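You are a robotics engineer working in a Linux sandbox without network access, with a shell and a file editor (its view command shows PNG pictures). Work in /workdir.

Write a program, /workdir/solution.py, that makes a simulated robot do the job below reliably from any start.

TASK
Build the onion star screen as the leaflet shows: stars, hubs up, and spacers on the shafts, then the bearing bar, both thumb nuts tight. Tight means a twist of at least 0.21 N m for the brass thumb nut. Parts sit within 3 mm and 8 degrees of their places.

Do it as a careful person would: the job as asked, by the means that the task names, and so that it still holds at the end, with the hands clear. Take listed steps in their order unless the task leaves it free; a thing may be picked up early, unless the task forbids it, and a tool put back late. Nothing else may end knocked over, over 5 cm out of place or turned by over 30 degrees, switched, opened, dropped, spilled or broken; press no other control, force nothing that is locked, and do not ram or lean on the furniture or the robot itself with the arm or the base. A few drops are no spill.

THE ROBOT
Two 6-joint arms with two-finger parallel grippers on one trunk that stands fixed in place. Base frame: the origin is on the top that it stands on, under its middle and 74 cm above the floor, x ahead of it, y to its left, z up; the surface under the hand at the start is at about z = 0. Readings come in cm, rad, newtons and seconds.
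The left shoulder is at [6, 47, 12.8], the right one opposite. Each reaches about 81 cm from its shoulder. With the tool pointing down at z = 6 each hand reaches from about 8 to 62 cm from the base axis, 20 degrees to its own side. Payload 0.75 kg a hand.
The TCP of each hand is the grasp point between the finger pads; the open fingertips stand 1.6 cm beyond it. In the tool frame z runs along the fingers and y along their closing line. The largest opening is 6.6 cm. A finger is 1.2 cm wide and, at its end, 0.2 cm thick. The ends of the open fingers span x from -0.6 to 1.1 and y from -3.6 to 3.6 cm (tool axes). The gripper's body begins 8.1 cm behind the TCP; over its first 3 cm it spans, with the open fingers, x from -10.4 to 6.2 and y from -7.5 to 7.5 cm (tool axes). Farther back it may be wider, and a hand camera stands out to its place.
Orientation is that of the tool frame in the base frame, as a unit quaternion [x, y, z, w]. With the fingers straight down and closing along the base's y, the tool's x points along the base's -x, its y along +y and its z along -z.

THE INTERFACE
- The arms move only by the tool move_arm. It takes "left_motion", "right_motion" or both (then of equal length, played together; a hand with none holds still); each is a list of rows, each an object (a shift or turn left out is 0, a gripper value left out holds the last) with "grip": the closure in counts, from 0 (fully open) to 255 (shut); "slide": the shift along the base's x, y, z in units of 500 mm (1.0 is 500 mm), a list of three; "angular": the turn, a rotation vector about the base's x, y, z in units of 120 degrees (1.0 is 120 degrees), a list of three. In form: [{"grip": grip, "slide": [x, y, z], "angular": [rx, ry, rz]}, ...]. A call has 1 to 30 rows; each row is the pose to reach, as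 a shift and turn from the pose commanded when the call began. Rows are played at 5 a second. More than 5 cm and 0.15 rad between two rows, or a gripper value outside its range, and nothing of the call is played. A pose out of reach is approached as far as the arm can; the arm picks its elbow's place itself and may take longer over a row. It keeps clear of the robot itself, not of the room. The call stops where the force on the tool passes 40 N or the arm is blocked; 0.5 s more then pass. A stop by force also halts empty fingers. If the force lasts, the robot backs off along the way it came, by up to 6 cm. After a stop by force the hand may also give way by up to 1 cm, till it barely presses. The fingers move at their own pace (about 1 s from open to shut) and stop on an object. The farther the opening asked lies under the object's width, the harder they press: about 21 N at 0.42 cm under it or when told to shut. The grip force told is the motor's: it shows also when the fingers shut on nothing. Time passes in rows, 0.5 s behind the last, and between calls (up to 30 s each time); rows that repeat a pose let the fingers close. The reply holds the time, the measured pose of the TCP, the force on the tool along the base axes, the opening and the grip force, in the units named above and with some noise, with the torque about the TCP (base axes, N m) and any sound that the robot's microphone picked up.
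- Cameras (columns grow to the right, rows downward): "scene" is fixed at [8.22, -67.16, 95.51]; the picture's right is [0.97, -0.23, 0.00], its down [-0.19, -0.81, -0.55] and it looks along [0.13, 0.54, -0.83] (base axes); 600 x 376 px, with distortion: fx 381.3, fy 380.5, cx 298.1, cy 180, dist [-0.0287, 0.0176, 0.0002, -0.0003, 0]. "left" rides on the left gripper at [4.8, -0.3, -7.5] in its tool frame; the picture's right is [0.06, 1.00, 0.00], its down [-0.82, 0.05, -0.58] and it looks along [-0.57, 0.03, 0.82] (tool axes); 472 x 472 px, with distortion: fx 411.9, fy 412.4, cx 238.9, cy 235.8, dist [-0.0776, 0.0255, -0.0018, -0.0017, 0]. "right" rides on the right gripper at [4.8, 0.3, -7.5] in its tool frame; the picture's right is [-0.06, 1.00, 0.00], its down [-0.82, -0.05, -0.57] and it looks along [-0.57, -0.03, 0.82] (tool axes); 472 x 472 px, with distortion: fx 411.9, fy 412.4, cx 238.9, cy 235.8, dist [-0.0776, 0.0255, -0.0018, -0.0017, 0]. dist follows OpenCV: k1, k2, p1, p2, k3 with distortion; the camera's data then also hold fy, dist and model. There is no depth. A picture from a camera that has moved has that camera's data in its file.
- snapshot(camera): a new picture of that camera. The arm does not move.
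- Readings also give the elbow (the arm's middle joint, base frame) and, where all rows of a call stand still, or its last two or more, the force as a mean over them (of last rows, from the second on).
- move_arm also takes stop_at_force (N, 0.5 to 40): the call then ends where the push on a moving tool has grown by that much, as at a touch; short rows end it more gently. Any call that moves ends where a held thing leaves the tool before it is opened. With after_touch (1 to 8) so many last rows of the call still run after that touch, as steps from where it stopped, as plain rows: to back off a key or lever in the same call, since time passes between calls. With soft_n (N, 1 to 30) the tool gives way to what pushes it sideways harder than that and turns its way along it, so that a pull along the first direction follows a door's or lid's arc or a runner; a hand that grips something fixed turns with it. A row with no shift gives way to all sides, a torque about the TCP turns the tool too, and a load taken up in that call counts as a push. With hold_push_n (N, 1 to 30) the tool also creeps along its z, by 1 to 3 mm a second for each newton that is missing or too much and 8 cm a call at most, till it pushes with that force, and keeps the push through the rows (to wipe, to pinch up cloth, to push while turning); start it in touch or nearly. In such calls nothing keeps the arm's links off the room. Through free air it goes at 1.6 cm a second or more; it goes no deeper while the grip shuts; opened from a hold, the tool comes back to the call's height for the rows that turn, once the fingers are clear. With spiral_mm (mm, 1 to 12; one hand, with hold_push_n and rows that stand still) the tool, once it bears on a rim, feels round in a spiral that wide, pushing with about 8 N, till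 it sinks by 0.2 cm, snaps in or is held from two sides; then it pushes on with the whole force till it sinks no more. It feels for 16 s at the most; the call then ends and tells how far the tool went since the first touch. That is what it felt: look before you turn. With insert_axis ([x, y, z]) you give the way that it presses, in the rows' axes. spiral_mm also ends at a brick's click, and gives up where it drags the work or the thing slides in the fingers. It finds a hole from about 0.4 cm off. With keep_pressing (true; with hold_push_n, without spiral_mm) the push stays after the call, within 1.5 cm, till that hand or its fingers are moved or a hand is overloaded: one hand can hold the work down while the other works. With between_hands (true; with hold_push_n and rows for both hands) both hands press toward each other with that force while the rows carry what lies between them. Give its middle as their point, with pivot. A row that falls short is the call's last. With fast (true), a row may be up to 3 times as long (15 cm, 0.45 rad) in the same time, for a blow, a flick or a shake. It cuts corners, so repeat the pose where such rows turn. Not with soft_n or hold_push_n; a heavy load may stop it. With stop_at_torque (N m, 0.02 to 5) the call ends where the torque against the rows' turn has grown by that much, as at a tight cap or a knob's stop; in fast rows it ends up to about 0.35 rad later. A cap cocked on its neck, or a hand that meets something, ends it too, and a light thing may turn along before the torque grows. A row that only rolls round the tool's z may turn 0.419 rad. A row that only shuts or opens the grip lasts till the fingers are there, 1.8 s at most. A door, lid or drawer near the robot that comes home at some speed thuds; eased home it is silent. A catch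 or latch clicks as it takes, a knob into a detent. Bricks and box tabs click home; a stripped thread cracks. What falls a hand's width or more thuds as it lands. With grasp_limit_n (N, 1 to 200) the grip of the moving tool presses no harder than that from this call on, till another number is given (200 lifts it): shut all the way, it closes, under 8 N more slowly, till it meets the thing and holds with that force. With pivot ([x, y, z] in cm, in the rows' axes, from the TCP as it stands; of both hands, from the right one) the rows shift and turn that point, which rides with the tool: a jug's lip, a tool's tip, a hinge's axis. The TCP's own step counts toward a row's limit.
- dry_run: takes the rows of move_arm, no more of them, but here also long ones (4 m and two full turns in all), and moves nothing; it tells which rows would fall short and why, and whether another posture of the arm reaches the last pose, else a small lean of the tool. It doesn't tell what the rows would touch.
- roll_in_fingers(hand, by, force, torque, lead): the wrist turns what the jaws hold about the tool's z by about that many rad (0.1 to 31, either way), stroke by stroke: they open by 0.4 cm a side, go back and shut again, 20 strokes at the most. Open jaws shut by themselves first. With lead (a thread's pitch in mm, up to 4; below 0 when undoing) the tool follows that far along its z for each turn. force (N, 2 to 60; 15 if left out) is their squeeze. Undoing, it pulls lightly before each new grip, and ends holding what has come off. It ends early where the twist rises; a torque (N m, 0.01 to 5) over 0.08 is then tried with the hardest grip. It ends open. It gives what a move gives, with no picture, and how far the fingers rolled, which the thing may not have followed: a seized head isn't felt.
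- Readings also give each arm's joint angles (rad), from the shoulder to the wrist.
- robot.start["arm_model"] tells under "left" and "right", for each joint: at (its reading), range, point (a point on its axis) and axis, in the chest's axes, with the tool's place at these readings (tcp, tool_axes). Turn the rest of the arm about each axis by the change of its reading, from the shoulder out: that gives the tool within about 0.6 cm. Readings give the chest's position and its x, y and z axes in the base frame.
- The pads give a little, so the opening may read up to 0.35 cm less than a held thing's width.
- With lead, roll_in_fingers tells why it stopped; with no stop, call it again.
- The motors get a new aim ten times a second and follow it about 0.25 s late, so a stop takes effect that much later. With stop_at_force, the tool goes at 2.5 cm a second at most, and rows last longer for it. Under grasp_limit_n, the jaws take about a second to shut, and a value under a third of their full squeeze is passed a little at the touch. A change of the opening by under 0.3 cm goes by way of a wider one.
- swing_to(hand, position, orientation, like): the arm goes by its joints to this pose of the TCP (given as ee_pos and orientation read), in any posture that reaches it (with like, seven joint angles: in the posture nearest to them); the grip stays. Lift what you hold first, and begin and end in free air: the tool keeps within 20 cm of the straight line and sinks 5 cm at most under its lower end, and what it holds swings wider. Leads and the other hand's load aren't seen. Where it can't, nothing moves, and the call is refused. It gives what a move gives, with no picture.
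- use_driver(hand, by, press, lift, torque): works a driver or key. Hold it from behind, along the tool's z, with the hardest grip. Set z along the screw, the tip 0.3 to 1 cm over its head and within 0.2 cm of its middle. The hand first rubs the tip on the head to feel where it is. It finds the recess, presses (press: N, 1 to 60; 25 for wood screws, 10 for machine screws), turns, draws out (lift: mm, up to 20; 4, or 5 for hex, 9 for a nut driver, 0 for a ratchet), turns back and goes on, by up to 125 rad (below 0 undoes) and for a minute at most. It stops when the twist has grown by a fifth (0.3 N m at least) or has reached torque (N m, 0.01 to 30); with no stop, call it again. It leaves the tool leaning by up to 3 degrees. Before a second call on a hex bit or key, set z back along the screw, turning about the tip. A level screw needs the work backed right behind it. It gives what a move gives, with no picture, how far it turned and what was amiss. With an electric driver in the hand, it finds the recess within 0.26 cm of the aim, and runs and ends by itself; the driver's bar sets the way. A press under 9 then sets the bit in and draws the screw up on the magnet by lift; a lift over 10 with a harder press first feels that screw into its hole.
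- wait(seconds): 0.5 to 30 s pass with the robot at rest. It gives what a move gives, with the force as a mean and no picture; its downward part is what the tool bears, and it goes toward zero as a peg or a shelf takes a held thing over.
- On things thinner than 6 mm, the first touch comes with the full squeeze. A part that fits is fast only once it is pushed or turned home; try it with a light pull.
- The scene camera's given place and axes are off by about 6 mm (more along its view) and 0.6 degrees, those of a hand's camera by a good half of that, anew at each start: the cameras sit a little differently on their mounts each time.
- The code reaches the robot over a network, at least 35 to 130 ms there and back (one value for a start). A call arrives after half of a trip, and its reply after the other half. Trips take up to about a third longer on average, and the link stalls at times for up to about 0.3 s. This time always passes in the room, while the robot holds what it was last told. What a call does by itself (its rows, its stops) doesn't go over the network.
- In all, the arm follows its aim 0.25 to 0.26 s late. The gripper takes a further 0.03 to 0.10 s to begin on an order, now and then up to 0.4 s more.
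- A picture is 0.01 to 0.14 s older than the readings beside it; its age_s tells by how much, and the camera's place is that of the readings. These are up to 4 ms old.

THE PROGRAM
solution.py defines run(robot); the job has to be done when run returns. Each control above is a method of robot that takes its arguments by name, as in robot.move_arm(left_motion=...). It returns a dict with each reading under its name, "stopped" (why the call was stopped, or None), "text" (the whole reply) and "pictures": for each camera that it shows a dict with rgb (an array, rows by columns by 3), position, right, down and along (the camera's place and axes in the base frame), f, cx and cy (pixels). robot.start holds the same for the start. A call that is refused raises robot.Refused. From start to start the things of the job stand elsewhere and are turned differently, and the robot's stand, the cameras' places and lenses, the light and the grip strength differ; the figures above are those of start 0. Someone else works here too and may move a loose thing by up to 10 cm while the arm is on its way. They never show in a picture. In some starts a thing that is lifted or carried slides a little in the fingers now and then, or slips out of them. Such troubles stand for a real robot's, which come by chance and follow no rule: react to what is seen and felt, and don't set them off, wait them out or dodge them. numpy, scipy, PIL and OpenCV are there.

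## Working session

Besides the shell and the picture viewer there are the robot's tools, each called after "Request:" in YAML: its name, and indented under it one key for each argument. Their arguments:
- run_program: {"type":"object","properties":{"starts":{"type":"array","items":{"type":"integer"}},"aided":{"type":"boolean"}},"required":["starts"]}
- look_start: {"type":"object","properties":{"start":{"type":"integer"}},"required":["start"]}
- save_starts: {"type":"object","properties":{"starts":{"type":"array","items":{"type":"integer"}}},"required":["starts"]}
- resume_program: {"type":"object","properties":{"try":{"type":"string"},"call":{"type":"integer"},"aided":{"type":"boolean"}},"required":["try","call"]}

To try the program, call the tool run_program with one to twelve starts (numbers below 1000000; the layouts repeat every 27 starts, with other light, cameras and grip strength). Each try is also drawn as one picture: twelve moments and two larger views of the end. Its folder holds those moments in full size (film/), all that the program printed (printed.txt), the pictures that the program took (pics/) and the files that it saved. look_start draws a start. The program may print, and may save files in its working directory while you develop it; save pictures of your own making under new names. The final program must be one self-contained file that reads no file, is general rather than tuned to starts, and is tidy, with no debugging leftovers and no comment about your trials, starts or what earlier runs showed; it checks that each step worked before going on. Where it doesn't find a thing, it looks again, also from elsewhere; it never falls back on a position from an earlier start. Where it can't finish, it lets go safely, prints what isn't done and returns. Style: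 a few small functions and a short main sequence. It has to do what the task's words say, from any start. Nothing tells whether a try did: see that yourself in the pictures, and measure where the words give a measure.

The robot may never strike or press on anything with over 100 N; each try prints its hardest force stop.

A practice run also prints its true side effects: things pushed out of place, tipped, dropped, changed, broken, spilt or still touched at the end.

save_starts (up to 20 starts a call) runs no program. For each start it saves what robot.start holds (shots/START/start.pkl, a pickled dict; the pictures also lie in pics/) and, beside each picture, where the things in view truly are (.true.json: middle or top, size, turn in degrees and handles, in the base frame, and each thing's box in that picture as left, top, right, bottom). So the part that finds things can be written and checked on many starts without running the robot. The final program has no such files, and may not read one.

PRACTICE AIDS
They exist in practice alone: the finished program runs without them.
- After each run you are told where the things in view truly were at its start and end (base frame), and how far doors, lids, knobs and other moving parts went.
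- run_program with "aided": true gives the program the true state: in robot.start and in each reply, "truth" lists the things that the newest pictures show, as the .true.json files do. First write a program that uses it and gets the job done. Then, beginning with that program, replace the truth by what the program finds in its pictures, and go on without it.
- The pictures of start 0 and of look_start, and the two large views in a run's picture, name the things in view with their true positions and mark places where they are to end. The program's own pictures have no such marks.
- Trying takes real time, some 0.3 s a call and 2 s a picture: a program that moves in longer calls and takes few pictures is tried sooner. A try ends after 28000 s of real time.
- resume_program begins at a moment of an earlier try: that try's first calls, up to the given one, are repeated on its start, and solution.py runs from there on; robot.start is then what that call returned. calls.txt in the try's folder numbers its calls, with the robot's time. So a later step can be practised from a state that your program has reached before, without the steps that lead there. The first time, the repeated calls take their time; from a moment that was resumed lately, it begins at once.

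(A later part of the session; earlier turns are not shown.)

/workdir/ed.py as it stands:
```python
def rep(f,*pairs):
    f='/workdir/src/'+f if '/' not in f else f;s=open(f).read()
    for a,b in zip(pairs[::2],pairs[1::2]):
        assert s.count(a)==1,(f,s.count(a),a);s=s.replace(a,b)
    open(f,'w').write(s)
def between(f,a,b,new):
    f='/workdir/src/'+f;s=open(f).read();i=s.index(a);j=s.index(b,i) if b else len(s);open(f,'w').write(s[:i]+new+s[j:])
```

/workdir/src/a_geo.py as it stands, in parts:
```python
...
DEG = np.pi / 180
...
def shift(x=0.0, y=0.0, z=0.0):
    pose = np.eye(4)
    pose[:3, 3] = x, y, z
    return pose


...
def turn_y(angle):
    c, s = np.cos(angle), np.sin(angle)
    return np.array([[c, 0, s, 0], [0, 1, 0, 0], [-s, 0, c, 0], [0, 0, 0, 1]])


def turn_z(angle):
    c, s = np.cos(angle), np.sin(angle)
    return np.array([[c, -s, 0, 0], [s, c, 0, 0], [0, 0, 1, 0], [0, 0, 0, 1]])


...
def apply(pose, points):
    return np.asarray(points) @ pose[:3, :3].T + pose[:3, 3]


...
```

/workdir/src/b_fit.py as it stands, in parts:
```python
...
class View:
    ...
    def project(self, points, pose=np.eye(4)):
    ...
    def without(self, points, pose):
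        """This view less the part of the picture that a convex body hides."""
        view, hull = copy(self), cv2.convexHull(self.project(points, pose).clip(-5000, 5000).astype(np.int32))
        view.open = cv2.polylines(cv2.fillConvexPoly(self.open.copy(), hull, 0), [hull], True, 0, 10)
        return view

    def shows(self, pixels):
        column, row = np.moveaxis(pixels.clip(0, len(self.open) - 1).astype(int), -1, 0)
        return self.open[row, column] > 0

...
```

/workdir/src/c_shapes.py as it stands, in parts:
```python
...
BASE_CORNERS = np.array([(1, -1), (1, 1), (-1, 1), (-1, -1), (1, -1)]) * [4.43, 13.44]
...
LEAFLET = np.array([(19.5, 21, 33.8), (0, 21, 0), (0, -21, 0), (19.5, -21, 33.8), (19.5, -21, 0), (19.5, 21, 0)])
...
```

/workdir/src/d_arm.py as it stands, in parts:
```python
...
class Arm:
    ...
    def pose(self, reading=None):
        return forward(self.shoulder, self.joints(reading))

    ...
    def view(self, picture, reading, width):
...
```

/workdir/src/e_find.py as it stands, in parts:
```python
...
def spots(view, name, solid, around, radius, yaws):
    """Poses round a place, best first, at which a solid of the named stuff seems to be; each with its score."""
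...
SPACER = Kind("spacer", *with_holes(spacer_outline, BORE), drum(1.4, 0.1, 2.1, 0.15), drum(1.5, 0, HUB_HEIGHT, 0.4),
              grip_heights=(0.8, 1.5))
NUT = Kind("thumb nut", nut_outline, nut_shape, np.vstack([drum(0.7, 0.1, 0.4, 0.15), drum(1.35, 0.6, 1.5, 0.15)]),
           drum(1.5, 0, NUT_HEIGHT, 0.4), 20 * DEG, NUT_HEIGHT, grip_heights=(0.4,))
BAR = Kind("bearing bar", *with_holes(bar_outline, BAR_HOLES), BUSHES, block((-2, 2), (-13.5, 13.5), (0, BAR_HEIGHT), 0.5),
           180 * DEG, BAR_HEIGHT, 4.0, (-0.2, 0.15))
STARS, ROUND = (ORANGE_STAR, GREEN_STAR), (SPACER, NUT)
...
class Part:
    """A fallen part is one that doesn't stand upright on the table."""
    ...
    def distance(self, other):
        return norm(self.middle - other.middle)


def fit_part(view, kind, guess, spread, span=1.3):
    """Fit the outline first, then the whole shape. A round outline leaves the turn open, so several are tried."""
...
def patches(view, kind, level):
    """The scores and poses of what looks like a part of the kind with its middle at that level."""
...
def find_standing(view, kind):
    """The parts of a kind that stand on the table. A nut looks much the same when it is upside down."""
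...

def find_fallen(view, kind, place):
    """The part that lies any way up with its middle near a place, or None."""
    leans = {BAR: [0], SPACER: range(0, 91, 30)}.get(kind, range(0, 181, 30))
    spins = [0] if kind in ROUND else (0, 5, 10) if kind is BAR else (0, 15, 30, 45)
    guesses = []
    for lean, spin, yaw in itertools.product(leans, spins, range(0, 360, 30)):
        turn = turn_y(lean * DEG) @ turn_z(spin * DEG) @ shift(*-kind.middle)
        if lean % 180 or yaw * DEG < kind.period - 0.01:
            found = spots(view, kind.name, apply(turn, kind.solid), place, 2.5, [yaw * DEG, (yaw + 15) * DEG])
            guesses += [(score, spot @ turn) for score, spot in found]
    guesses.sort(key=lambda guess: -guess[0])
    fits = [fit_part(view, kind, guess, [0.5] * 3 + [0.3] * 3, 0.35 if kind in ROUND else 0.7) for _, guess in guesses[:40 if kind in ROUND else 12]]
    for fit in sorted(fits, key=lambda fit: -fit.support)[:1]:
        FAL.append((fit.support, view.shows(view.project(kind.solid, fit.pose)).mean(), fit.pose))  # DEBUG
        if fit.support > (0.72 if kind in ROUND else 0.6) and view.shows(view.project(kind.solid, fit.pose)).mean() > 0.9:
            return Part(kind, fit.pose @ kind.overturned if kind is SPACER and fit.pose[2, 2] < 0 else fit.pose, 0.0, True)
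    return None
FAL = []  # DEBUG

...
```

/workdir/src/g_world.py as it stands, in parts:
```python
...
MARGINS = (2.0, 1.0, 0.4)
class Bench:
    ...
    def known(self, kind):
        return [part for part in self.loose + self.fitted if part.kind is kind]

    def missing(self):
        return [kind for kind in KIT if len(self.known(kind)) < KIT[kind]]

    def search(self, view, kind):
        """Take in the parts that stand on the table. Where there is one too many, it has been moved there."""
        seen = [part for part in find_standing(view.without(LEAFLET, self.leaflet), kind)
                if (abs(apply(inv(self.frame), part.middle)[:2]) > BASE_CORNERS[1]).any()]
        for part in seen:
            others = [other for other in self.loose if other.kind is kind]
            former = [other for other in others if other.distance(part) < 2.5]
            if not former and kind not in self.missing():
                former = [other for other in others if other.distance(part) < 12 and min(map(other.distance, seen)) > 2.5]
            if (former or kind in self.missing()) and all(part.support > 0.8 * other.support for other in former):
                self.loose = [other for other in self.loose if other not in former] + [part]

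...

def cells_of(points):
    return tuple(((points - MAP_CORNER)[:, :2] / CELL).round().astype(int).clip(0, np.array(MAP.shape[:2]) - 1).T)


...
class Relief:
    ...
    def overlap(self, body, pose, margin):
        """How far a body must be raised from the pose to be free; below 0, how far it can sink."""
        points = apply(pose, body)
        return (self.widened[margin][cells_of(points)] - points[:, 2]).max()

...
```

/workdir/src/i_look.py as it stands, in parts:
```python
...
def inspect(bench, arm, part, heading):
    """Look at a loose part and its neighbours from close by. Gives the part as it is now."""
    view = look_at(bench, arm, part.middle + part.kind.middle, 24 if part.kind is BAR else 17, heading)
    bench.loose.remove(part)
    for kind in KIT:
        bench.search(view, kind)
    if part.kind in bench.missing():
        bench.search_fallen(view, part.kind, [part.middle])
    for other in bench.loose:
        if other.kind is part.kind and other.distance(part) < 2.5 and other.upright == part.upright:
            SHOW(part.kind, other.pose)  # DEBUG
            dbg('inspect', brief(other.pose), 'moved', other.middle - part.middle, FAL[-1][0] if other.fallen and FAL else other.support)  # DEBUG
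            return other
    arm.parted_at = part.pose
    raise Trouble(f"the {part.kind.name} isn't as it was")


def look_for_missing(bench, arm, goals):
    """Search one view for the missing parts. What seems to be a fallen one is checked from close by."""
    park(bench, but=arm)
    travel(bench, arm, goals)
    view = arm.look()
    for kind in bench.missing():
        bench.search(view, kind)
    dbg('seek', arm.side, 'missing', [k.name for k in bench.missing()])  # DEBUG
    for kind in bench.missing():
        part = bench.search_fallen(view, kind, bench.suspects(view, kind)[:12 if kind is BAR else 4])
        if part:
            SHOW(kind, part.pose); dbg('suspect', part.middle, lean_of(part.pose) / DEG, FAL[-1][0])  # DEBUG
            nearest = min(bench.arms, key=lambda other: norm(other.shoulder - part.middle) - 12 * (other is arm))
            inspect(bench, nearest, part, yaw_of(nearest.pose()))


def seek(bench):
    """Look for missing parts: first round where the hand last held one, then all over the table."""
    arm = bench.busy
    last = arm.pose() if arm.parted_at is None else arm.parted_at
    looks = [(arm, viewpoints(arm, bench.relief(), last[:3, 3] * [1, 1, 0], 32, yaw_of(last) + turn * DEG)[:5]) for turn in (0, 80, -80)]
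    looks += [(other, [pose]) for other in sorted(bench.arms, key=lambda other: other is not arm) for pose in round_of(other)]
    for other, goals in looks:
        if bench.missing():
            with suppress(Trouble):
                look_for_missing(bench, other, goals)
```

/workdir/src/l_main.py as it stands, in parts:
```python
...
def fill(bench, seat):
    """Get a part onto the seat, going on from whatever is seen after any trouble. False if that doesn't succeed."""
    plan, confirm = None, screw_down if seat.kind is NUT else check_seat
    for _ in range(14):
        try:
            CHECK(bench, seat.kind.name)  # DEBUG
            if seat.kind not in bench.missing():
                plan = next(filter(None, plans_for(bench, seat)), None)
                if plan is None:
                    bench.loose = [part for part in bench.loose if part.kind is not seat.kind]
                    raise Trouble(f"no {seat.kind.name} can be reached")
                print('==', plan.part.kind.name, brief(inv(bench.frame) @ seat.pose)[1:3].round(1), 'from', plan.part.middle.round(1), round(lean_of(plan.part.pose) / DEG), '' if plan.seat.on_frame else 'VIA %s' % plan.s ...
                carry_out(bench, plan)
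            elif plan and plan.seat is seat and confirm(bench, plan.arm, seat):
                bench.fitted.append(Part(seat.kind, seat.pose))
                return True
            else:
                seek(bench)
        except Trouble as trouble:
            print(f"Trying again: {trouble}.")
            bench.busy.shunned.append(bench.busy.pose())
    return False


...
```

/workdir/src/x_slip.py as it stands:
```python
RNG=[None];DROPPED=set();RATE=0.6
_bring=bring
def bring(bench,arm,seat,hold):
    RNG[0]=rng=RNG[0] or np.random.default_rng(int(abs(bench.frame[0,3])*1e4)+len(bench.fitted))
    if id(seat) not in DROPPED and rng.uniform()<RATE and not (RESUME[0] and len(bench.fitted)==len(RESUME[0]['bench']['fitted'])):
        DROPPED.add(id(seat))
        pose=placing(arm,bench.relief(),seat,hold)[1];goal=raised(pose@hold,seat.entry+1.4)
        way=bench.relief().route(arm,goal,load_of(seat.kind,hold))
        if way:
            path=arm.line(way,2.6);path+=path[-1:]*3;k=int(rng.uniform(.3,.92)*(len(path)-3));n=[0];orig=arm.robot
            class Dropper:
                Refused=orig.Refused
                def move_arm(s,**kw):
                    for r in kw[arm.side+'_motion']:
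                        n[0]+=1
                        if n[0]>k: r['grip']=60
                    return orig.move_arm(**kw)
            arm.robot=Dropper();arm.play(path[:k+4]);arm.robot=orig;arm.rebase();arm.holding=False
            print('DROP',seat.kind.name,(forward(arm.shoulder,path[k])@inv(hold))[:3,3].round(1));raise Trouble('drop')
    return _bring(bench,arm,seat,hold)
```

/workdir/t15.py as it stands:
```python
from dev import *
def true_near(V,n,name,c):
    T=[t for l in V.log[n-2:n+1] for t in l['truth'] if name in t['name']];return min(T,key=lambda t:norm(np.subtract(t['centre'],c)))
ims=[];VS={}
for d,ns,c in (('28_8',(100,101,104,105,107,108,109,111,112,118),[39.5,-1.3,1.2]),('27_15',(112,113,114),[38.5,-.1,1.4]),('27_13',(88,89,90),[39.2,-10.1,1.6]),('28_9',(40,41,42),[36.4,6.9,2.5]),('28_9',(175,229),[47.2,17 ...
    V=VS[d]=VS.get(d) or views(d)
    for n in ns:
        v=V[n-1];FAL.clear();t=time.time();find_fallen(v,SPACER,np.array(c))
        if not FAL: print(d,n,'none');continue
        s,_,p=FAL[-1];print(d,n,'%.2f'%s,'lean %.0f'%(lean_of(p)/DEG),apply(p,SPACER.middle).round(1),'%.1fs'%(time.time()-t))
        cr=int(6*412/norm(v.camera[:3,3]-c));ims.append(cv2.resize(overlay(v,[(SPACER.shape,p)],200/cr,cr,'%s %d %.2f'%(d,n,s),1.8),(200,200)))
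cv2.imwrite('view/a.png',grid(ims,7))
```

```bash
cd /workdir && export OMP_NUM_THREADS=1; python - <<'EOF'
from ed import *
between('e_find.py','def find_fallen(','FAL = []','''def guesses_at(view, kind, place):
    """The likeliest poses for a part that lies any way up with its middle near a place."""
    leans = {BAR: [0], SPACER: range(0, 91, 30)}.get(kind, range(0, 181, 30))
    spins = [0] if kind in ROUND else (0, 5, 10) if kind is BAR else (0, 15, 30, 45)
    guesses = []
    for lean, spin, yaw in itertools.product(leans, spins, range(0, 360, 30)):
        turn = turn_y(lean * DEG) @ turn_z(spin * DEG) @ shift(*-kind.middle)
        if lean % 180 or yaw * DEG < kind.period - 0.01:
            found = spots(view, kind.name, apply(turn, kind.solid), place, 2.5, [yaw * DEG, (yaw + 15) * DEG])
            guesses += [(score, spot @ turn) for score, spot in found]
    return [pose for _, pose in sorted(guesses, key=lambda guess: -guess[0])[:36 if kind in ROUND else 12]]


def find_fallen(view, kind, guesses):
    """The part that fits best from any of the guesses, or None. From afar, edges fit more easily by chance."""
    fits = [fit_part(view, kind, guess, [0.7] * 3 + [0.3] * 3, span) for guess in guesses for span in (1.3, 0.2)]
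    for fit in sorted(fits, key=lambda fit: -fit.support)[:1]:
        needed = 0.48 + 0.007 * norm((view.camera - fit.pose)[:3, 3])
        FAL.append((fit.support, view.shows(view.project(kind.solid, fit.pose)).mean(), fit.pose))  # DEBUG
        if fit.support > needed and view.shows(view.project(kind.solid, fit.pose)).mean() > 0.9:
            return Part(kind, fit.pose @ kind.overturned if kind is SPACER and fit.pose[2, 2] < 0 else fit.pose, 0.0, True)
    return None
''')
rep('e_find.py','grip_heights=(0.4,)','grip_heights=(0.4, 0.9)')
between('g_world.py','    def search(','def cells_of(','''    def on_base(self, place):
        return (abs(apply(inv(self.frame), place)[:2]) < BASE_CORNERS[1]).all()

    def search(self, view, kind):
        """Take in the parts that stand on the table. Where there is one too many, it has been moved there."""
        seen = [part for part in find_standing(view.without(LEAFLET, self.leaflet), kind) if not self.on_base(part.middle)]
        for part in seen:
            others = [other for other in self.loose if other.kind is kind]
            former = [other for other in others if other.distance(part) < (1.8 if other.fallen else 2.5)]
            if not former and kind not in self.missing():
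                former = [other for other in others if other.distance(part) < 12 and min(map(other.distance, seen)) > 2.5]
            if (former or kind in self.missing()) and all(part.support > 0.8 * other.support for other in former):
                self.loose = [other for other in self.loose if other not in former] + [part]

    def suspects(self, view, kind):
        """The places on the table, on other parts or on the frame that show a kind's colour where none is known."""
        relief, eye = self.relief(), view.camera[:3, 3]
        found = sorted((patch for level in (1.3, 4, 7, 10, 13.3) for patch in patches(view, kind, level)), key=lambda patch: -patch[0])
        places = [spot[:3, 3] for _, spot in found if -3 < relief.overlap([(0, 0, 0)], spot, MARGINS[0]) < (15 if self.on_base(spot[:3, 3]) else 6)]
        return [place for place in places
                if all(norm(np.cross(place - eye, other.middle - eye)) > 1.2 * norm(place - eye) for other in self.known(kind))]

    def search_fallen(self, view, kind, guesses):
        """Take in and give the part that lies near one of the guesses, if it rests on something and is a new one."""
        part = find_fallen(view, kind, guesses)
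        borne = part and self.relief().overlap(kind.bulk, part.pose, MARGINS[1]) > -1.2 and (part.resting - part.pose)[2, 3] < 1.2
        if not borne or any(other.distance(part) < 1.8 for other in self.known(kind)):
            return None
        self.loose.append(part)
        return part


''')
rep('i_look.py','''part.kind, [part.middle])
    for other in bench.loose:
        if other.kind is part.kind and other.distance(part) < 2.5 and''','''part.kind, [part.pose] + guesses_at(view, part.kind, part.middle))
    for other in sorted(bench.loose, key=part.distance):
        if other.kind is part.kind and other.distance(part) < 2.0 and''',
'''        part = bench.search_fallen(view, kind, bench.suspects(view, kind)[:12 if kind is BAR else 4])
''','''        places = bench.suspects(view, kind)[:12 if kind is BAR else 4]
        part = next(filter(None, (bench.search_fallen(view, kind, guesses_at(view, kind, place)) for place in places)), None)
''')
rep('l_main.py','''    plan, confirm = None, screw_down if seat.kind is NUT else check_seat
    for _ in range(14):
''','''    plan, patience, confirm = None, 16, screw_down if seat.kind is NUT else check_seat
    while patience > 0:
        patience -= 1
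''','''                seek(bench)
''','''                seek(bench)
                patience -= 3 * (seat.kind in bench.missing())
''','''bench.busy.shunned.append(bench.busy.pose())''','''bench.busy.shunned += [bench.busy.pose()] + ([plan.grasp] if plan else [])''')
rep('x_slip.py','RATE=0.6','RATE=0.45')
EOF
sed -i 's/find_fallen(v,SPACER,np.array(c))/find_fallen(v,SPACER,P[-1:]+guesses_at(v,SPACER,np.array(c)));P.append(FAL[-1][2])/; s/^    for n in ns:/    P=[]\n    for n in ns:/' t15.py; python t15.py | awk '{printf "%s | ", $0} NR%2==0{print ""}'; ./build.sh src/x_slip.py
```

```text
28_8 100 0.97 lean 92 [39.5 -1.3  1.3] 3.5s | 28_8 101 0.80 lean 91 [39.4 -1.2  1.4] 3.7s | 
28_8 104 0.87 lean 88 [39.6 -1.4  0.9] 3.6s | 28_8 105 0.68 lean 88 [39.4 -1.2  1.4] 4.9s | 
28_8 107 0.90 lean 89 [39.5 -1.2  1.4] 3.7s | 28_8 108 0.77 lean 91 [39.5 -1.2  1.4] 3.9s | 
28_8 109 0.78 lean 91 [39.5 -1.2  1.4] 3.6s | 28_8 111 0.83 lean 91 [39.4 -1.2  1.4] 3.5s | 
28_8 112 0.71 lean 92 [39.4 -1.2  1.3] 3.6s | 28_8 118 0.94 lean 86 [39.4 -1.2  1.2] 3.7s | 
27_15 112 0.86 lean 89 [38.7 -0.5  0.9] 4.0s | 27_15 113 0.81 lean 88 [38.5 -0.2  1.4] 4.5s | 
27_15 114 0.83 lean 91 [38.5 -0.2  1.3] 3.2s | 27_13 88 0.84 lean 32 [ 39.2 -10.1   1.5] 4.3s | 
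27_13 89 0.84 lean 31 [ 39.  -10.    1.3] 4.7s | 27_13 90 0.85 lean 32 [ 39.2 -10.1   1.6] 4.9s | 
28_9 40 0.88 lean 87 [36.4  6.9  2.5] 4.5s | 28_9 41 0.91 lean 92 [36.6  7.2  3.3] 4.8s | 
28_9 42 0.96 lean 91 [36.4  7.1  2.5] 4.8s | 28_9 175 0.49 lean 67 [47.6 19.4  0.9] 4.5s | 
28_9 229 0.55 lean 63 [47.7 19.4  0.3] 3.0s | 1574 solution.py
```

Request:
run_program:
  starts: [17,18,19,20,21,23,25,10]
  aided: true

```text
start 17: the program ran to its end; ended at 2002 s after 957 calls; force stops 0; side effects: none; picture: runs/029_start17/film.png
truly, at the start (base frame, cm): cleaning star middle [6.6, 25.9, 1.1], turned -118.0 degrees; hex spacer middle [49.1, -5.1, 1.1], turned -113.0 degrees; cleaning star middle [12.8, -23.2, 1.1], turned -104.0 degrees; hex spacer middle [49.2, -15.0, 1.1], turned 11.0 degrees; cleaning star middle [34.9, 15.3, 1.1], turned -27.0 degrees; hex spacer middle [49.6, -30.6, 1.1], turned -43.0 degrees; cleaning star middle [37.6, -48.1, 1.1], turned 103.0 degrees; hex spacer middle [32.2, -35.1, 1.1], turned -1.0 degrees; cleaning star middle [19.8, 15.3, 1.1], turned 177.0 degrees; hex spacer middle [41.2, 4.0, 1.1], turned 92.0 degrees; cleaning star middle [19.9, -35.3, 1.1], turned -47.0 degrees; hex spacer middle [21.7, -24.2, 1.1], turned 72.0 degrees; cleaning star middle [22.4, -4.2, 1.1], turned -53.0 degrees; cleaning star middle [35.3, 29.2, 1.1], turned -166.0 degrees; bearing bar middle [49.5, 19.5, 1.8], turned -90.0 degrees; brass thumb nut middle [42.4, -33.1, 0.8], turned 1.0 degrees
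truly, at the end (base frame, cm): cleaning star middle [32.5, -0.1, 11.6], turned 151.0 degrees; cleaning star middle [32.5, -11.9, 7.3], turned -90.0 degrees; hex spacer middle [32.5, -0.1, 9.4], turned 90.0 degrees; cleaning star middle [32.5, -6.0, 5.1], turned -30.0 degrees; cleaning star middle [32.5, -11.9, 2.9], turned 150.0 degrees; cleaning star middle [32.5, -0.1, 7.3], turned 151.0 degrees; hex spacer middle [32.5, -0.1, 5.1], turned -30.0 degrees; cleaning star middle [32.5, -6.0, 9.5], turned -29.0 degrees; cleaning star middle [32.5, -0.1, 2.9], turned 150.0 degrees; bearing bar middle [32.5, -5.9, 13.4], turned 90.0 degrees; brass thumb nut middle [32.5, -17.8, 14.6], turned -21.0 degrees; brass thumb nut middle [32.5, 5.8, 14.6], turned 79.0 degrees; wooden rest middle [49.5, 19.5, 0.7], turned -90.0 degrees
KEY heard thud 160.8
Trying again: drop.
Trying again: the spacer isn't as it was.
KEY heard thud 488.3
Trying again: drop.
KEY heard thud 606.5
Trying again: drop.
KEY heard thud 855.5
Trying again: drop.
KEY heard thud, thud 932.6
Trying again: drop.
KEY heard thud 1054.4
Trying again: drop.
Trying again: drop.
Trying again: drop.
Trying again: drop.
ALL DONE

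start 18: the program ran to its end; ended at 1890 s after 925 calls; force stops 0; side effects: none; picture: runs/029_start18/film.png
truly, at the start (base frame, cm): cleaning star middle [26.9, 31.0, 1.1], turned -69.0 degrees; hex spacer middle [26.4, -3.9, 1.1], turned 59.0 degrees; cleaning star middle [15.5, -25.4, 1.1], turned 108.0 degrees; hex spacer middle [21.1, 4.5, 1.1], turned -3.0 degrees; cleaning star middle [39.0, 17.0, 1.1], turned -56.0 degrees; hex spacer middle [16.1, -10.7, 1.1], turned -117.0 degrees; cleaning star middle [50.4, -48.2, 1.1], turned 24.0 degrees; hex spacer middle [39.7, -21.1, 1.1], turned -122.0 degrees; cleaning star middle [21.2, 17.1, 1.1], turned 2.0 degrees; hex spacer middle [60.9, 20.9, 1.1], turned 52.0 degrees; cleaning star middle [20.9, -48.5, 1.1], turned 95.0 degrees; hex spacer middle [45.8, 0.0, 1.1], turned -140.0 degrees; cleaning star middle [37.3, -32.3, 1.1], turned 119.0 degrees; hex spacer middle [39.2, 1.6, 1.1], turned 45.0 degrees; cleaning star middle [37.4, 28.7, 1.1], turned 0.0 degrees; bearing bar middle [49.5, 19.5, 1.8], turned -90.0 degrees
truly, at the end (base frame, cm): cleaning star middle [32.5, -0.1, 2.9], turned -90.0 degrees; cleaning star middle [32.5, -11.9, 11.6], turned 90.0 degrees; cleaning star middle [32.5, -6.0, 5.1], turned -90.0 degrees; cleaning star middle [32.5, -11.9, 7.3], turned -90.0 degrees; cleaning star middle [32.5, -0.1, 11.6], turned 31.0 degrees; hex spacer middle [32.5, -0.1, 5.1], turned 90.0 degrees; cleaning star middle [32.5, -6.0, 9.4], turned 150.0 degrees; cleaning star middle [32.5, -11.9, 2.9], turned 150.0 degrees; cleaning star middle [32.5, -0.1, 7.3], turned -95.0 degrees; bearing bar middle [32.5, -6.0, 13.4], turned -90.0 degrees; brass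 thumb nut middle [32.5, 5.8, 14.6], turned 19.0 degrees; brass thumb nut middle [32.5, -17.8, 14.6], turned -22.0 degrees; wooden rest middle [49.5, 19.5, 0.7], turned -90.0 degrees
KEY heard thud 202.0
Trying again: drop.
KEY heard thud 396.4
Trying again: drop.
Trying again: the spacer isn't as it was.
Trying again: drop.
KEY heard thud 624.4
Trying again: drop.
Trying again: drop.
Trying again: drop.
KEY heard thud 959.8
Trying again: drop.
KEY heard thud 1104.4
Trying again: drop.
KEY heard thud 1269.3
Trying again: drop.
Trying again: drop.
ALL DONE

start 19: the program ran to its end; ended at 2574 s after 1067 calls; force stops 3, the hardest at 49 N; side effects: none; picture: runs/029_start19/film.png
truly, at the start (base frame, cm): cleaning star middle [24.5, 27.0, 1.1], turned -121.0 degrees; hex spacer middle [23.4, 5.6, 1.1], turned 94.0 degrees; cleaning star middle [59.4, -34.3, 1.1], turned -12.0 degrees; hex spacer middle [40.3, 5.4, 1.1], turned 101.0 degrees; cleaning star middle [37.8, 17.4, 1.1], turned -174.0 degrees; hex spacer middle [24.0, -0.7, 1.1], turned -27.0 degrees; cleaning star middle [43.8, -43.7, 1.1], turned -132.0 degrees; cleaning star middle [13.6, 5.8, 1.1], turned -5.0 degrees; hex spacer middle [42.4, -3.7, 1.1], turned -24.0 degrees; cleaning star middle [30.4, -41.5, 1.1], turned -174.0 degrees; hex spacer middle [45.2, -18.5, 1.1], turned 125.0 degrees; cleaning star middle [34.2, -30.0, 1.1], turned 78.0 degrees; hex spacer middle [40.0, -15.6, 1.1], turned -175.0 degrees; cleaning star middle [40.2, 32.3, 1.1], turned 175.0 degrees; bearing bar middle [49.5, 19.5, 1.8], turned -90.0 degrees; brass thumb nut middle [45.7, -31.7, 0.8], turned 38.0 degrees
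truly, at the end (base frame, cm): cleaning star middle [32.5, -0.1, 7.3], turned -150.0 degrees; cleaning star middle [32.5, -11.9, 11.6], turned 28.0 degrees; cleaning star middle [32.5, -6.0, 5.1], turned 149.0 degrees; cleaning star middle [32.5, -11.9, 2.9], turned 87.0 degrees; cleaning star middle [32.5, -0.1, 11.6], turned -28.0 degrees; cleaning star middle [32.5, -6.0, 9.4], turned -154.0 degrees; cleaning star middle [32.5, -11.9, 7.3], turned 90.0 degrees; cleaning star middle [32.5, -0.1, 2.9], turned 90.0 degrees; bearing bar middle [32.4, -6.0, 13.4], turned -90.0 degrees; brass thumb nut middle [32.5, 5.8, 14.6], turned 17.0 degrees; brass thumb nut middle [32.5, -17.8, 14.6], turned 67.0 degrees; wooden rest middle [49.5, 19.5, 0.7], turned -90.0 degrees
EY stops so far 3, the hardest at 49 N 2542.1
KEY stops so far 3, the hardest at 49 N 2543.9
KEY stops so far 3, the hardest at 49 N 2545.6
KEY stops so far 3, the hardest at 49 N 2547.2
KEY stops so far 3, the hardest at 49 N 2548.6
KEY stops so far 3, the hardest at 49 N 2550.9
KEY stops so far 3, the hardest at 49 N 2552.5
KEY stops so far 3, the hardest at 49 N 2553.3
KEY stops so far 3, the hardest at 49 N 2555.2
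KEY stops so far 3, the hardest at 49 N 2556.6
KEY stops so far 3, the hardest at 49 N 2558.0
KEY stops so far 3, the hardest at 49 N 2559.7
KEY stops so far 3, the hardest at 49 N 2560.8
KEY stops so far 3, the hardest at 49 N 2562.7
KEY stops so far 3, the hardest at 49 N 2564.1
KEY stops so far 3, the hardest at 49 N 2565.5
KEY stops so far 3, the hardest at 49 N 2567.2
KEY stops so far 3, the hardest at 49 N 2568.4
KEY stops so far 3, the hardest at 49 N 2574.3
ALL DONE

start 20: the program ran to its end; ended at 1422 s after 702 calls; force stops 0; side effects: none; picture: runs/029_start20/film.png
truly, at the start (base frame, cm): cleaning star middle [24.3, 39.5, 1.1], turned 176.0 degrees; hex spacer middle [41.8, 2.7, 1.1], turned 13.0 degrees; cleaning star middle [15.2, -5.7, 1.1], turned -20.0 degrees; hex spacer middle [21.4, 5.6, 1.1], turned -93.0 degrees; cleaning star middle [31.2, 27.0, 1.1], turned 137.0 degrees; hex spacer middle [18.8, -18.7, 1.1], turned 44.0 degrees; cleaning star middle [39.1, -29.7, 1.1], turned -85.0 degrees; hex spacer middle [36.4, -10.2, 1.1], turned -61.0 degrees; cleaning star middle [9.2, 12.9, 1.1], turned -43.0 degrees; hex spacer middle [40.1, 12.0, 1.1], turned -38.0 degrees; cleaning star middle [30.1, -45.8, 1.1], turned -11.0 degrees; hex spacer middle [47.2, -24.9, 1.1], turned 35.0 degrees; cleaning star middle [36.2, -19.9, 1.1], turned 83.0 degrees; hex spacer middle [28.0, -15.8, 1.1], turned 51.0 degrees; cleaning star middle [35.0, 40.3, 1.1], turned 8.0 degrees; bearing bar middle [44.5, 29.5, 1.8], turned -90.0 degrees
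truly, at the end (base frame, cm): cleaning star middle [27.5, 9.9, 7.3], turned 30.0 degrees; hex spacer middle [27.5, 4.0, 7.3], turned -30.0 degrees; cleaning star middle [27.5, -1.9, 11.6], turned -30.0 degrees; hex spacer middle [27.5, 4.0, 2.9], turned -150.0 degrees; cleaning star middle [27.5, 4.0, 5.1], turned 90.0 degrees; hex spacer middle [27.5, -1.9, 9.4], turned 29.0 degrees; cleaning star middle [27.5, -1.9, 2.9], turned -30.0 degrees; hex spacer middle [27.5, 9.9, 9.4], turned -30.0 degrees; cleaning star middle [27.5, 9.9, 11.6], turned -29.0 degrees; hex spacer middle [27.5, 9.9, 5.1], turned -85.0 degrees; cleaning star middle [27.5, 4.0, 9.4], turned 150.0 degrees; hex spacer middle [27.5, -1.9, 5.1], turned 90.0 degrees; cleaning star middle [27.5, -1.9, 7.3], turned 88.0 degrees; hex spacer middle [27.5, 4.0, 11.6], turned 90.0 degrees; cleaning star middle [27.5, 9.9, 2.9], turned -26.0 degrees; bearing bar middle [37.5, 11.2, 0.4], turned -69.0 degrees
KEY heard thud 158.1
Trying again: drop.
KEY heard thud 344.8
Trying again: drop.
Trying again: drop.
Trying again: drop.
Trying again: the orange star has moved.
Trying again: the orange star isn't as it was.
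KEY heard thud 665.9
Trying again: drop.
Trying again: there is no free way for the arm.
Trying again: drop.
Trying again: the arm was stopped on its way.
Trying again: drop.
Trying again: drop.
KEY heard thud 1360.5
Trying again: drop.
Trying again: no bearing bar can be reached.
Trying again: no bearing bar can be reached.
Trying again: no bearing bar can be reached.
Trying again: no bearing bar can be reached.
Trying again: no bearing bar can be reached.
Trying again: no bearing bar can be reached.
Trying again: no bearing bar can be reached.
Not done: still to be fitted are bearing bar, thumb nut, thumb nut

start 21: the program ran to its end; ended at 1712 s after 854 calls; force stops 0; side effects: none; picture: runs/029_start21/film.png
truly, at the start (base frame, cm): cleaning star middle [21.6, 38.6, 1.1], turned 70.0 degrees; hex spacer middle [36.4, -10.1, 1.1], turned -102.0 degrees; cleaning star middle [16.8, -26.8, 1.1], turned 116.0 degrees; hex spacer middle [45.5, -10.9, 1.1], turned 98.0 degrees; cleaning star middle [22.9, 25.7, 1.1], turned -106.0 degrees; hex spacer middle [43.5, 0.8, 1.1], turned -174.0 degrees; cleaning star middle [38.6, -50.0, 1.1], turned -11.0 degrees; hex spacer middle [20.9, 10.2, 1.1], turned -172.0 degrees; cleaning star middle [9.0, 11.7, 1.1], turned 169.0 degrees; hex spacer middle [21.0, -4.6, 1.1], turned 72.0 degrees; cleaning star middle [23.8, -44.0, 1.1], turned 165.0 degrees; hex spacer middle [13.0, -6.2, 1.1], turned 62.0 degrees; cleaning star middle [39.7, -27.8, 1.1], turned -36.0 degrees; hex spacer middle [30.3, -21.0, 1.1], turned -97.0 degrees; cleaning star middle [36.5, 39.8, 1.1], turned -106.0 degrees; bearing bar middle [44.5, 19.5, 1.8], turned -90.0 degrees
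truly, at the end (base frame, cm): cleaning star middle [27.5, -0.1, 7.3], turned 150.0 degrees; cleaning star middle [27.5, -11.9, 11.6], turned 150.0 degrees; cleaning star middle [27.5, -6.0, 5.1], turned -148.0 degrees; cleaning star middle [27.5, -11.9, 2.9], turned 90.0 degrees; cleaning star middle [27.5, -0.1, 11.6], turned -150.0 degrees; cleaning star middle [27.5, -6.0, 9.4], turned -90.0 degrees; cleaning star middle [27.5, -11.9, 7.3], turned 150.0 degrees; hex spacer middle [27.5, -11.9, 5.1], turned 150.0 degrees; cleaning star middle [27.5, -0.1, 2.9], turned -150.0 degrees; bearing bar middle [27.4, -6.0, 13.4], turned -90.0 degrees; brass thumb nut middle [27.5, -17.8, 14.6], turned 117.0 degrees; brass thumb nut middle [27.5, 5.8, 14.6], turned -122.0 degrees; wooden rest middle [44.5, 19.5, 0.7], turned -90.0 degrees
Trying again: the arm was stopped on its way.
Trying again: drop.
Trying again: drop.
KEY heard thud 572.9
Trying again: drop.
Trying again: drop.
Trying again: drop.
KEY heard thud 980.3
Trying again: drop.
KEY heard thud 1094.6
Trying again: drop.
Trying again: drop.
ALL DONE

start 23: the program ran to its end; ended at 1719 s after 865 calls; force stops 0; side effects: none; picture: runs/029_start23/film.png
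truly, at the start (base frame, cm): cleaning star middle [23.0, 18.2, 1.1], turned -87.0 degrees; hex spacer middle [23.2, 3.7, 1.1], turned -104.0 degrees; cleaning star middle [20.4, -21.5, 1.1], turned -65.0 degrees; hex spacer middle [44.5, 6.2, 1.1], turned -5.0 degrees; cleaning star middle [7.0, 32.3, 1.1], turned 80.0 degrees; hex spacer middle [45.5, -28.6, 1.1], turned -27.0 degrees; cleaning star middle [37.0, -43.1, 1.1], turned -3.0 degrees; hex spacer middle [16.7, 1.0, 1.1], turned -151.0 degrees; cleaning star middle [34.4, 23.4, 1.1], turned 77.0 degrees; hex spacer middle [33.2, -14.0, 1.1], turned -146.0 degrees; cleaning star middle [25.3, -35.1, 1.1], turned 30.0 degrees; hex spacer middle [42.8, -4.2, 1.1], turned -92.0 degrees; cleaning star middle [34.8, -23.2, 1.1], turned 106.0 degrees; hex spacer middle [48.7, -21.5, 1.1], turned 124.0 degrees; cleaning star middle [20.7, 41.9, 1.1], turned 114.0 degrees; bearing bar middle [46.5, 36.2, 1.8], turned -100.0 degrees
truly, at the end (base frame, cm): cleaning star middle [32.5, 9.9, 11.6], turned -90.0 degrees; cleaning star middle [32.5, -1.9, 11.6], turned -90.0 degrees; hex spacer middle [32.5, 9.9, 5.1], turned -30.0 degrees; cleaning star middle [32.5, 4.0, 5.1], turned -149.0 degrees; cleaning star middle [32.5, -1.9, 2.9], turned 30.0 degrees; cleaning star middle [32.5, 9.9, 7.3], turned 30.0 degrees; cleaning star middle [32.5, 4.0, 9.4], turned 90.0 degrees; hex spacer middle [32.5, 9.9, 9.4], turned -151.0 degrees; cleaning star middle [32.5, -1.9, 7.3], turned 149.0 degrees; cleaning star middle [32.5, 9.9, 2.9], turned -150.0 degrees; bearing bar middle [32.5, 4.1, 13.4], turned 90.0 degrees; brass thumb nut middle [32.5, -7.8, 14.7], turned 8.0 degrees; brass thumb nut middle [32.5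, 15.8, 14.6], turned 117.0 degrees; wooden rest middle [46.5, 36.2, 0.7], turned -100.0 degrees
KEY heard thud 160.3
Trying again: drop.
KEY heard thud 317.2
Trying again: drop.
Trying again: drop.
Trying again: drop.
KEY heard thud 761.0
Trying again: drop.
KEY heard thud 885.8
Trying again: drop.
Trying again: drop.
KEY heard thud 1147.6
Trying again: drop.
ALL DONE

start 25: the program ran to its end; ended at 1562 s after 824 calls; force stops 0; side effects: none; picture: runs/029_start25/film.png
truly, at the start (base frame, cm): cleaning star middle [34.1, 26.4, 1.1], turned 64.0 degrees; hex spacer middle [43.9, -8.1, 1.1], turned -162.0 degrees; cleaning star middle [47.5, -49.7, 1.1], turned -31.0 degrees; hex spacer middle [42.2, 2.2, 1.1], turned 63.0 degrees; cleaning star middle [37.1, 14.8, 1.1], turned -8.0 degrees; hex spacer middle [22.6, -8.3, 1.1], turned -36.0 degrees; cleaning star middle [54.3, -35.5, 1.1], turned -160.0 degrees; hex spacer middle [28.3, -24.4, 1.1], turned -48.0 degrees; cleaning star middle [15.3, 4.7, 1.1], turned -11.0 degrees; hex spacer middle [25.6, 6.4, 1.1], turned -137.0 degrees; cleaning star middle [19.5, -36.2, 1.1], turned -85.0 degrees; hex spacer middle [14.4, -23.1, 1.1], turned 128.0 degrees; cleaning star middle [39.2, -27.9, 1.1], turned 56.0 degrees; hex spacer middle [50.1, -20.0, 1.1], turned 155.0 degrees; cleaning star middle [37.7, 40.7, 1.1], turned 113.0 degrees; bearing bar middle [49.5, 19.5, 1.8], turned -90.0 degrees
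truly, at the end (base frame, cm): cleaning star middle [32.5, -0.1, 7.3], turned 30.0 degrees; cleaning star middle [32.5, -11.9, 11.6], turned 90.0 degrees; hex spacer middle [32.5, -0.1, 5.1], turned 30.0 degrees; cleaning star middle [32.5, -6.0, 5.1], turned -30.0 degrees; hex spacer middle [32.5, -6.0, 2.9], turned -30.0 degrees; cleaning star middle [32.5, -11.9, 2.9], turned -89.0 degrees; cleaning star middle [32.5, -0.1, 11.6], turned -30.0 degrees; cleaning star middle [32.5, -6.0, 9.4], turned -88.0 degrees; cleaning star middle [32.5, -11.9, 7.3], turned 32.0 degrees; hex spacer middle [32.5, -0.1, 9.4], turned -150.0 degrees; cleaning star middle [32.5, -0.1, 2.9], turned 90.0 degrees; bearing bar middle [32.5, -6.0, 13.4], turned -90.0 degrees; brass thumb nut middle [32.5, -17.8, 14.6], turned -21.0 degrees; brass thumb nut middle [32.5, 5.8, 14.6], turned 87.0 degrees; wooden rest middle [50.4, 19.7, 0.7], turned -84.0 degrees
Trying again: drop.
KEY heard thud 445.7
Trying again: drop.
KEY heard thud 527.4
Trying again: drop.
KEY heard thud 725.2
Trying again: drop.
Trying again: drop.
KEY heard thud 916.0
Trying again: drop.
Trying again: drop.
Trying again: the bearing bar isn't as it was.
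Trying again: drop.
ALL DONE

start 10: the program ran to its end; ended at 2259 s after 1003 calls; force stops 0; side effects: none; picture: runs/029_start10/film.png
truly, at the start (base frame, cm): cleaning star middle [31.1, 45.3, 1.1], turned 33.0 degrees; hex spacer middle [37.0, 15.4, 1.1], turned 122.0 degrees; cleaning star middle [16.6, -11.5, 1.1], turned 99.0 degrees; hex spacer middle [21.8, 20.1, 1.1], turned -180.0 degrees; cleaning star middle [34.0, 27.0, 1.1], turned -56.0 degrees; hex spacer middle [36.1, 1.3, 1.1], turned -48.0 degrees; cleaning star middle [32.2, -35.7, 1.1], turned 93.0 degrees; hex spacer middle [38.3, -5.4, 1.1], turned 55.0 degrees; cleaning star middle [12.1, 4.0, 1.1], turned -12.0 degrees; hex spacer middle [43.7, 10.9, 1.1], turned -44.0 degrees; cleaning star middle [20.6, -26.3, 1.1], turned 166.0 degrees; hex spacer middle [36.9, 9.2, 1.1], turned -51.0 degrees; cleaning star middle [34.8, -15.8, 1.1], turned -26.0 degrees; hex spacer middle [59.1, -26.6, 1.1], turned -90.0 degrees; cleaning star middle [17.6, 30.8, 1.1], turned -8.0 degrees; bearing bar middle [44.5, 29.5, 1.8], turned -90.0 degrees
truly, at the end (base frame, cm): cleaning star middle [27.5, 9.9, 2.9], turned 29.0 degrees; hex spacer middle [27.5, 9.9, 5.1], turned 90.0 degrees; cleaning star middle [27.5, -1.9, 11.6], turned 90.0 degrees; cleaning star middle [27.5, 4.0, 5.1], turned -149.0 degrees; cleaning star middle [27.5, -1.9, 2.9], turned 153.0 degrees; cleaning star middle [27.5, 9.9, 11.6], turned -30.0 degrees; cleaning star middle [27.5, 4.0, 9.4], turned -90.0 degrees; cleaning star middle [27.5, -1.9, 7.3], turned -30.0 degrees; cleaning star middle [27.5, 9.9, 7.3], turned -150.0 degrees; bearing bar middle [27.6, 4.0, 13.4], turned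 -90.0 degrees; brass thumb nut middle [27.5, 15.8, 14.6], turned 123.0 degrees; brass thumb nut middle [27.5, -7.8, 14.6], turned 40.0 degrees; wooden rest middle [44.5, 29.5, 0.7], turned -90.0 degrees
Trying again: the orange star has moved.
Trying again: the orange star isn't as it was.
KEY heard thud 266.9
Trying again: drop.
KEY heard thud 394.6
Trying again: drop.
Trying again: drop.
Trying again: drop.
KEY heard thud 857.2
Trying again: drop.
Trying again: the orange star isn't in the fingers.
KEY heard thud 1047.9
Trying again: drop.
KEY heard thud 1347.9
Trying again: drop.
Trying again: drop.
Trying again: drop.
ALL DONE
```

```bash
cd /workdir && ls && wc -l src/*.py && cat build.sh && cat dl.sh && cat ed.py
```

```text
bak
base.py
build.sh
cal1.py
dev.py
dl.sh
ed.py
geo1.pkl
geo1.py
geo2.pkl
geo2.py
geo3.py
geo4.pkl
geo4.py
geo5.pkl
geo5.py
geo6.py
kin.py
lib0.py
mg.py
mont.py
pics
pj.py
plot.py
resume.py
runs
sel.py
shots
shp.py
solution.py
src
start0
stats.py
sv.py
t1.py
t10.py
t11.py
t12.py
t13.py
t14.py
t15.py
t2.py
t3.py
t4.py
t5.py
t6.py
t7.py
t8.py
t9.py
t_cal.py
view
vis0.py
   110 src/a_geo.py
   154 src/b_fit.py
   107 src/c_shapes.py
   157 src/d_arm.py
   191 src/e_find.py
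    60 src/f_cal.py
   127 src/g_world.py
   163 src/h_plan.py
   114 src/i_look.py
    91 src/j_carry.py
   144 src/k_fit.py
   100 src/l_main.py
    36 src/w_debug.py
    74 src/x_arm0.py
    21 src/x_bar1.py
    27 src/x_drop.py
    23 src/x_dry.py
    45 src/x_exp1.py
    25 src/x_exp2.py
    16 src/x_exp3.py
    34 src/x_nut1.py
    34 src/x_nut2.py
    29 src/x_nut3.py
    22 src/x_nut4.py
   215 src/x_oldwork.py
    24 src/x_set.py
    20 src/x_slip.py
  2163 total
#!/bin/bash
cd /workdir; cat src/[a-w]_*.py $@ > solution.py; python -c "import ast;ast.parse(open('solution.py').read())"; wc -l solution.py
#!/bin/bash
# condensed log round drops
grep -E "^(DROP|Trying|STOP|==|Trace)|seek|suspect|inspect|plan |release| pre " runs/0$1_start$2/log.txt | awk '/^DROP|^Trying/{on=1} /^==/{ if(on>1 && $0 !~ /VIA/) on=0; else if(on && $0 !~ /VIA/) on=2 } on' | grep -v "Trying again: drop" | awk '/seek/{n++; last=$1; next} {if(n) print "  seek x" n, last; n=0; print}' | sed 's/ moved .*\]//' | cut -c1-130
def rep(f,*pairs):
    f='/workdir/src/'+f if '/' not in f else f;s=open(f).read()
    for a,b in zip(pairs[::2],pairs[1::2]):
        assert s.count(a)==1,(f,s.count(a),a);s=s.replace(a,b)
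    open(f,'w').write(s)
def between(f,a,b,new):
    f='/workdir/src/'+f;s=open(f).read();i=s.index(a);j=s.index(b,i) if b else len(s);open(f,'w').write(s[:i]+new+s[j:])
```

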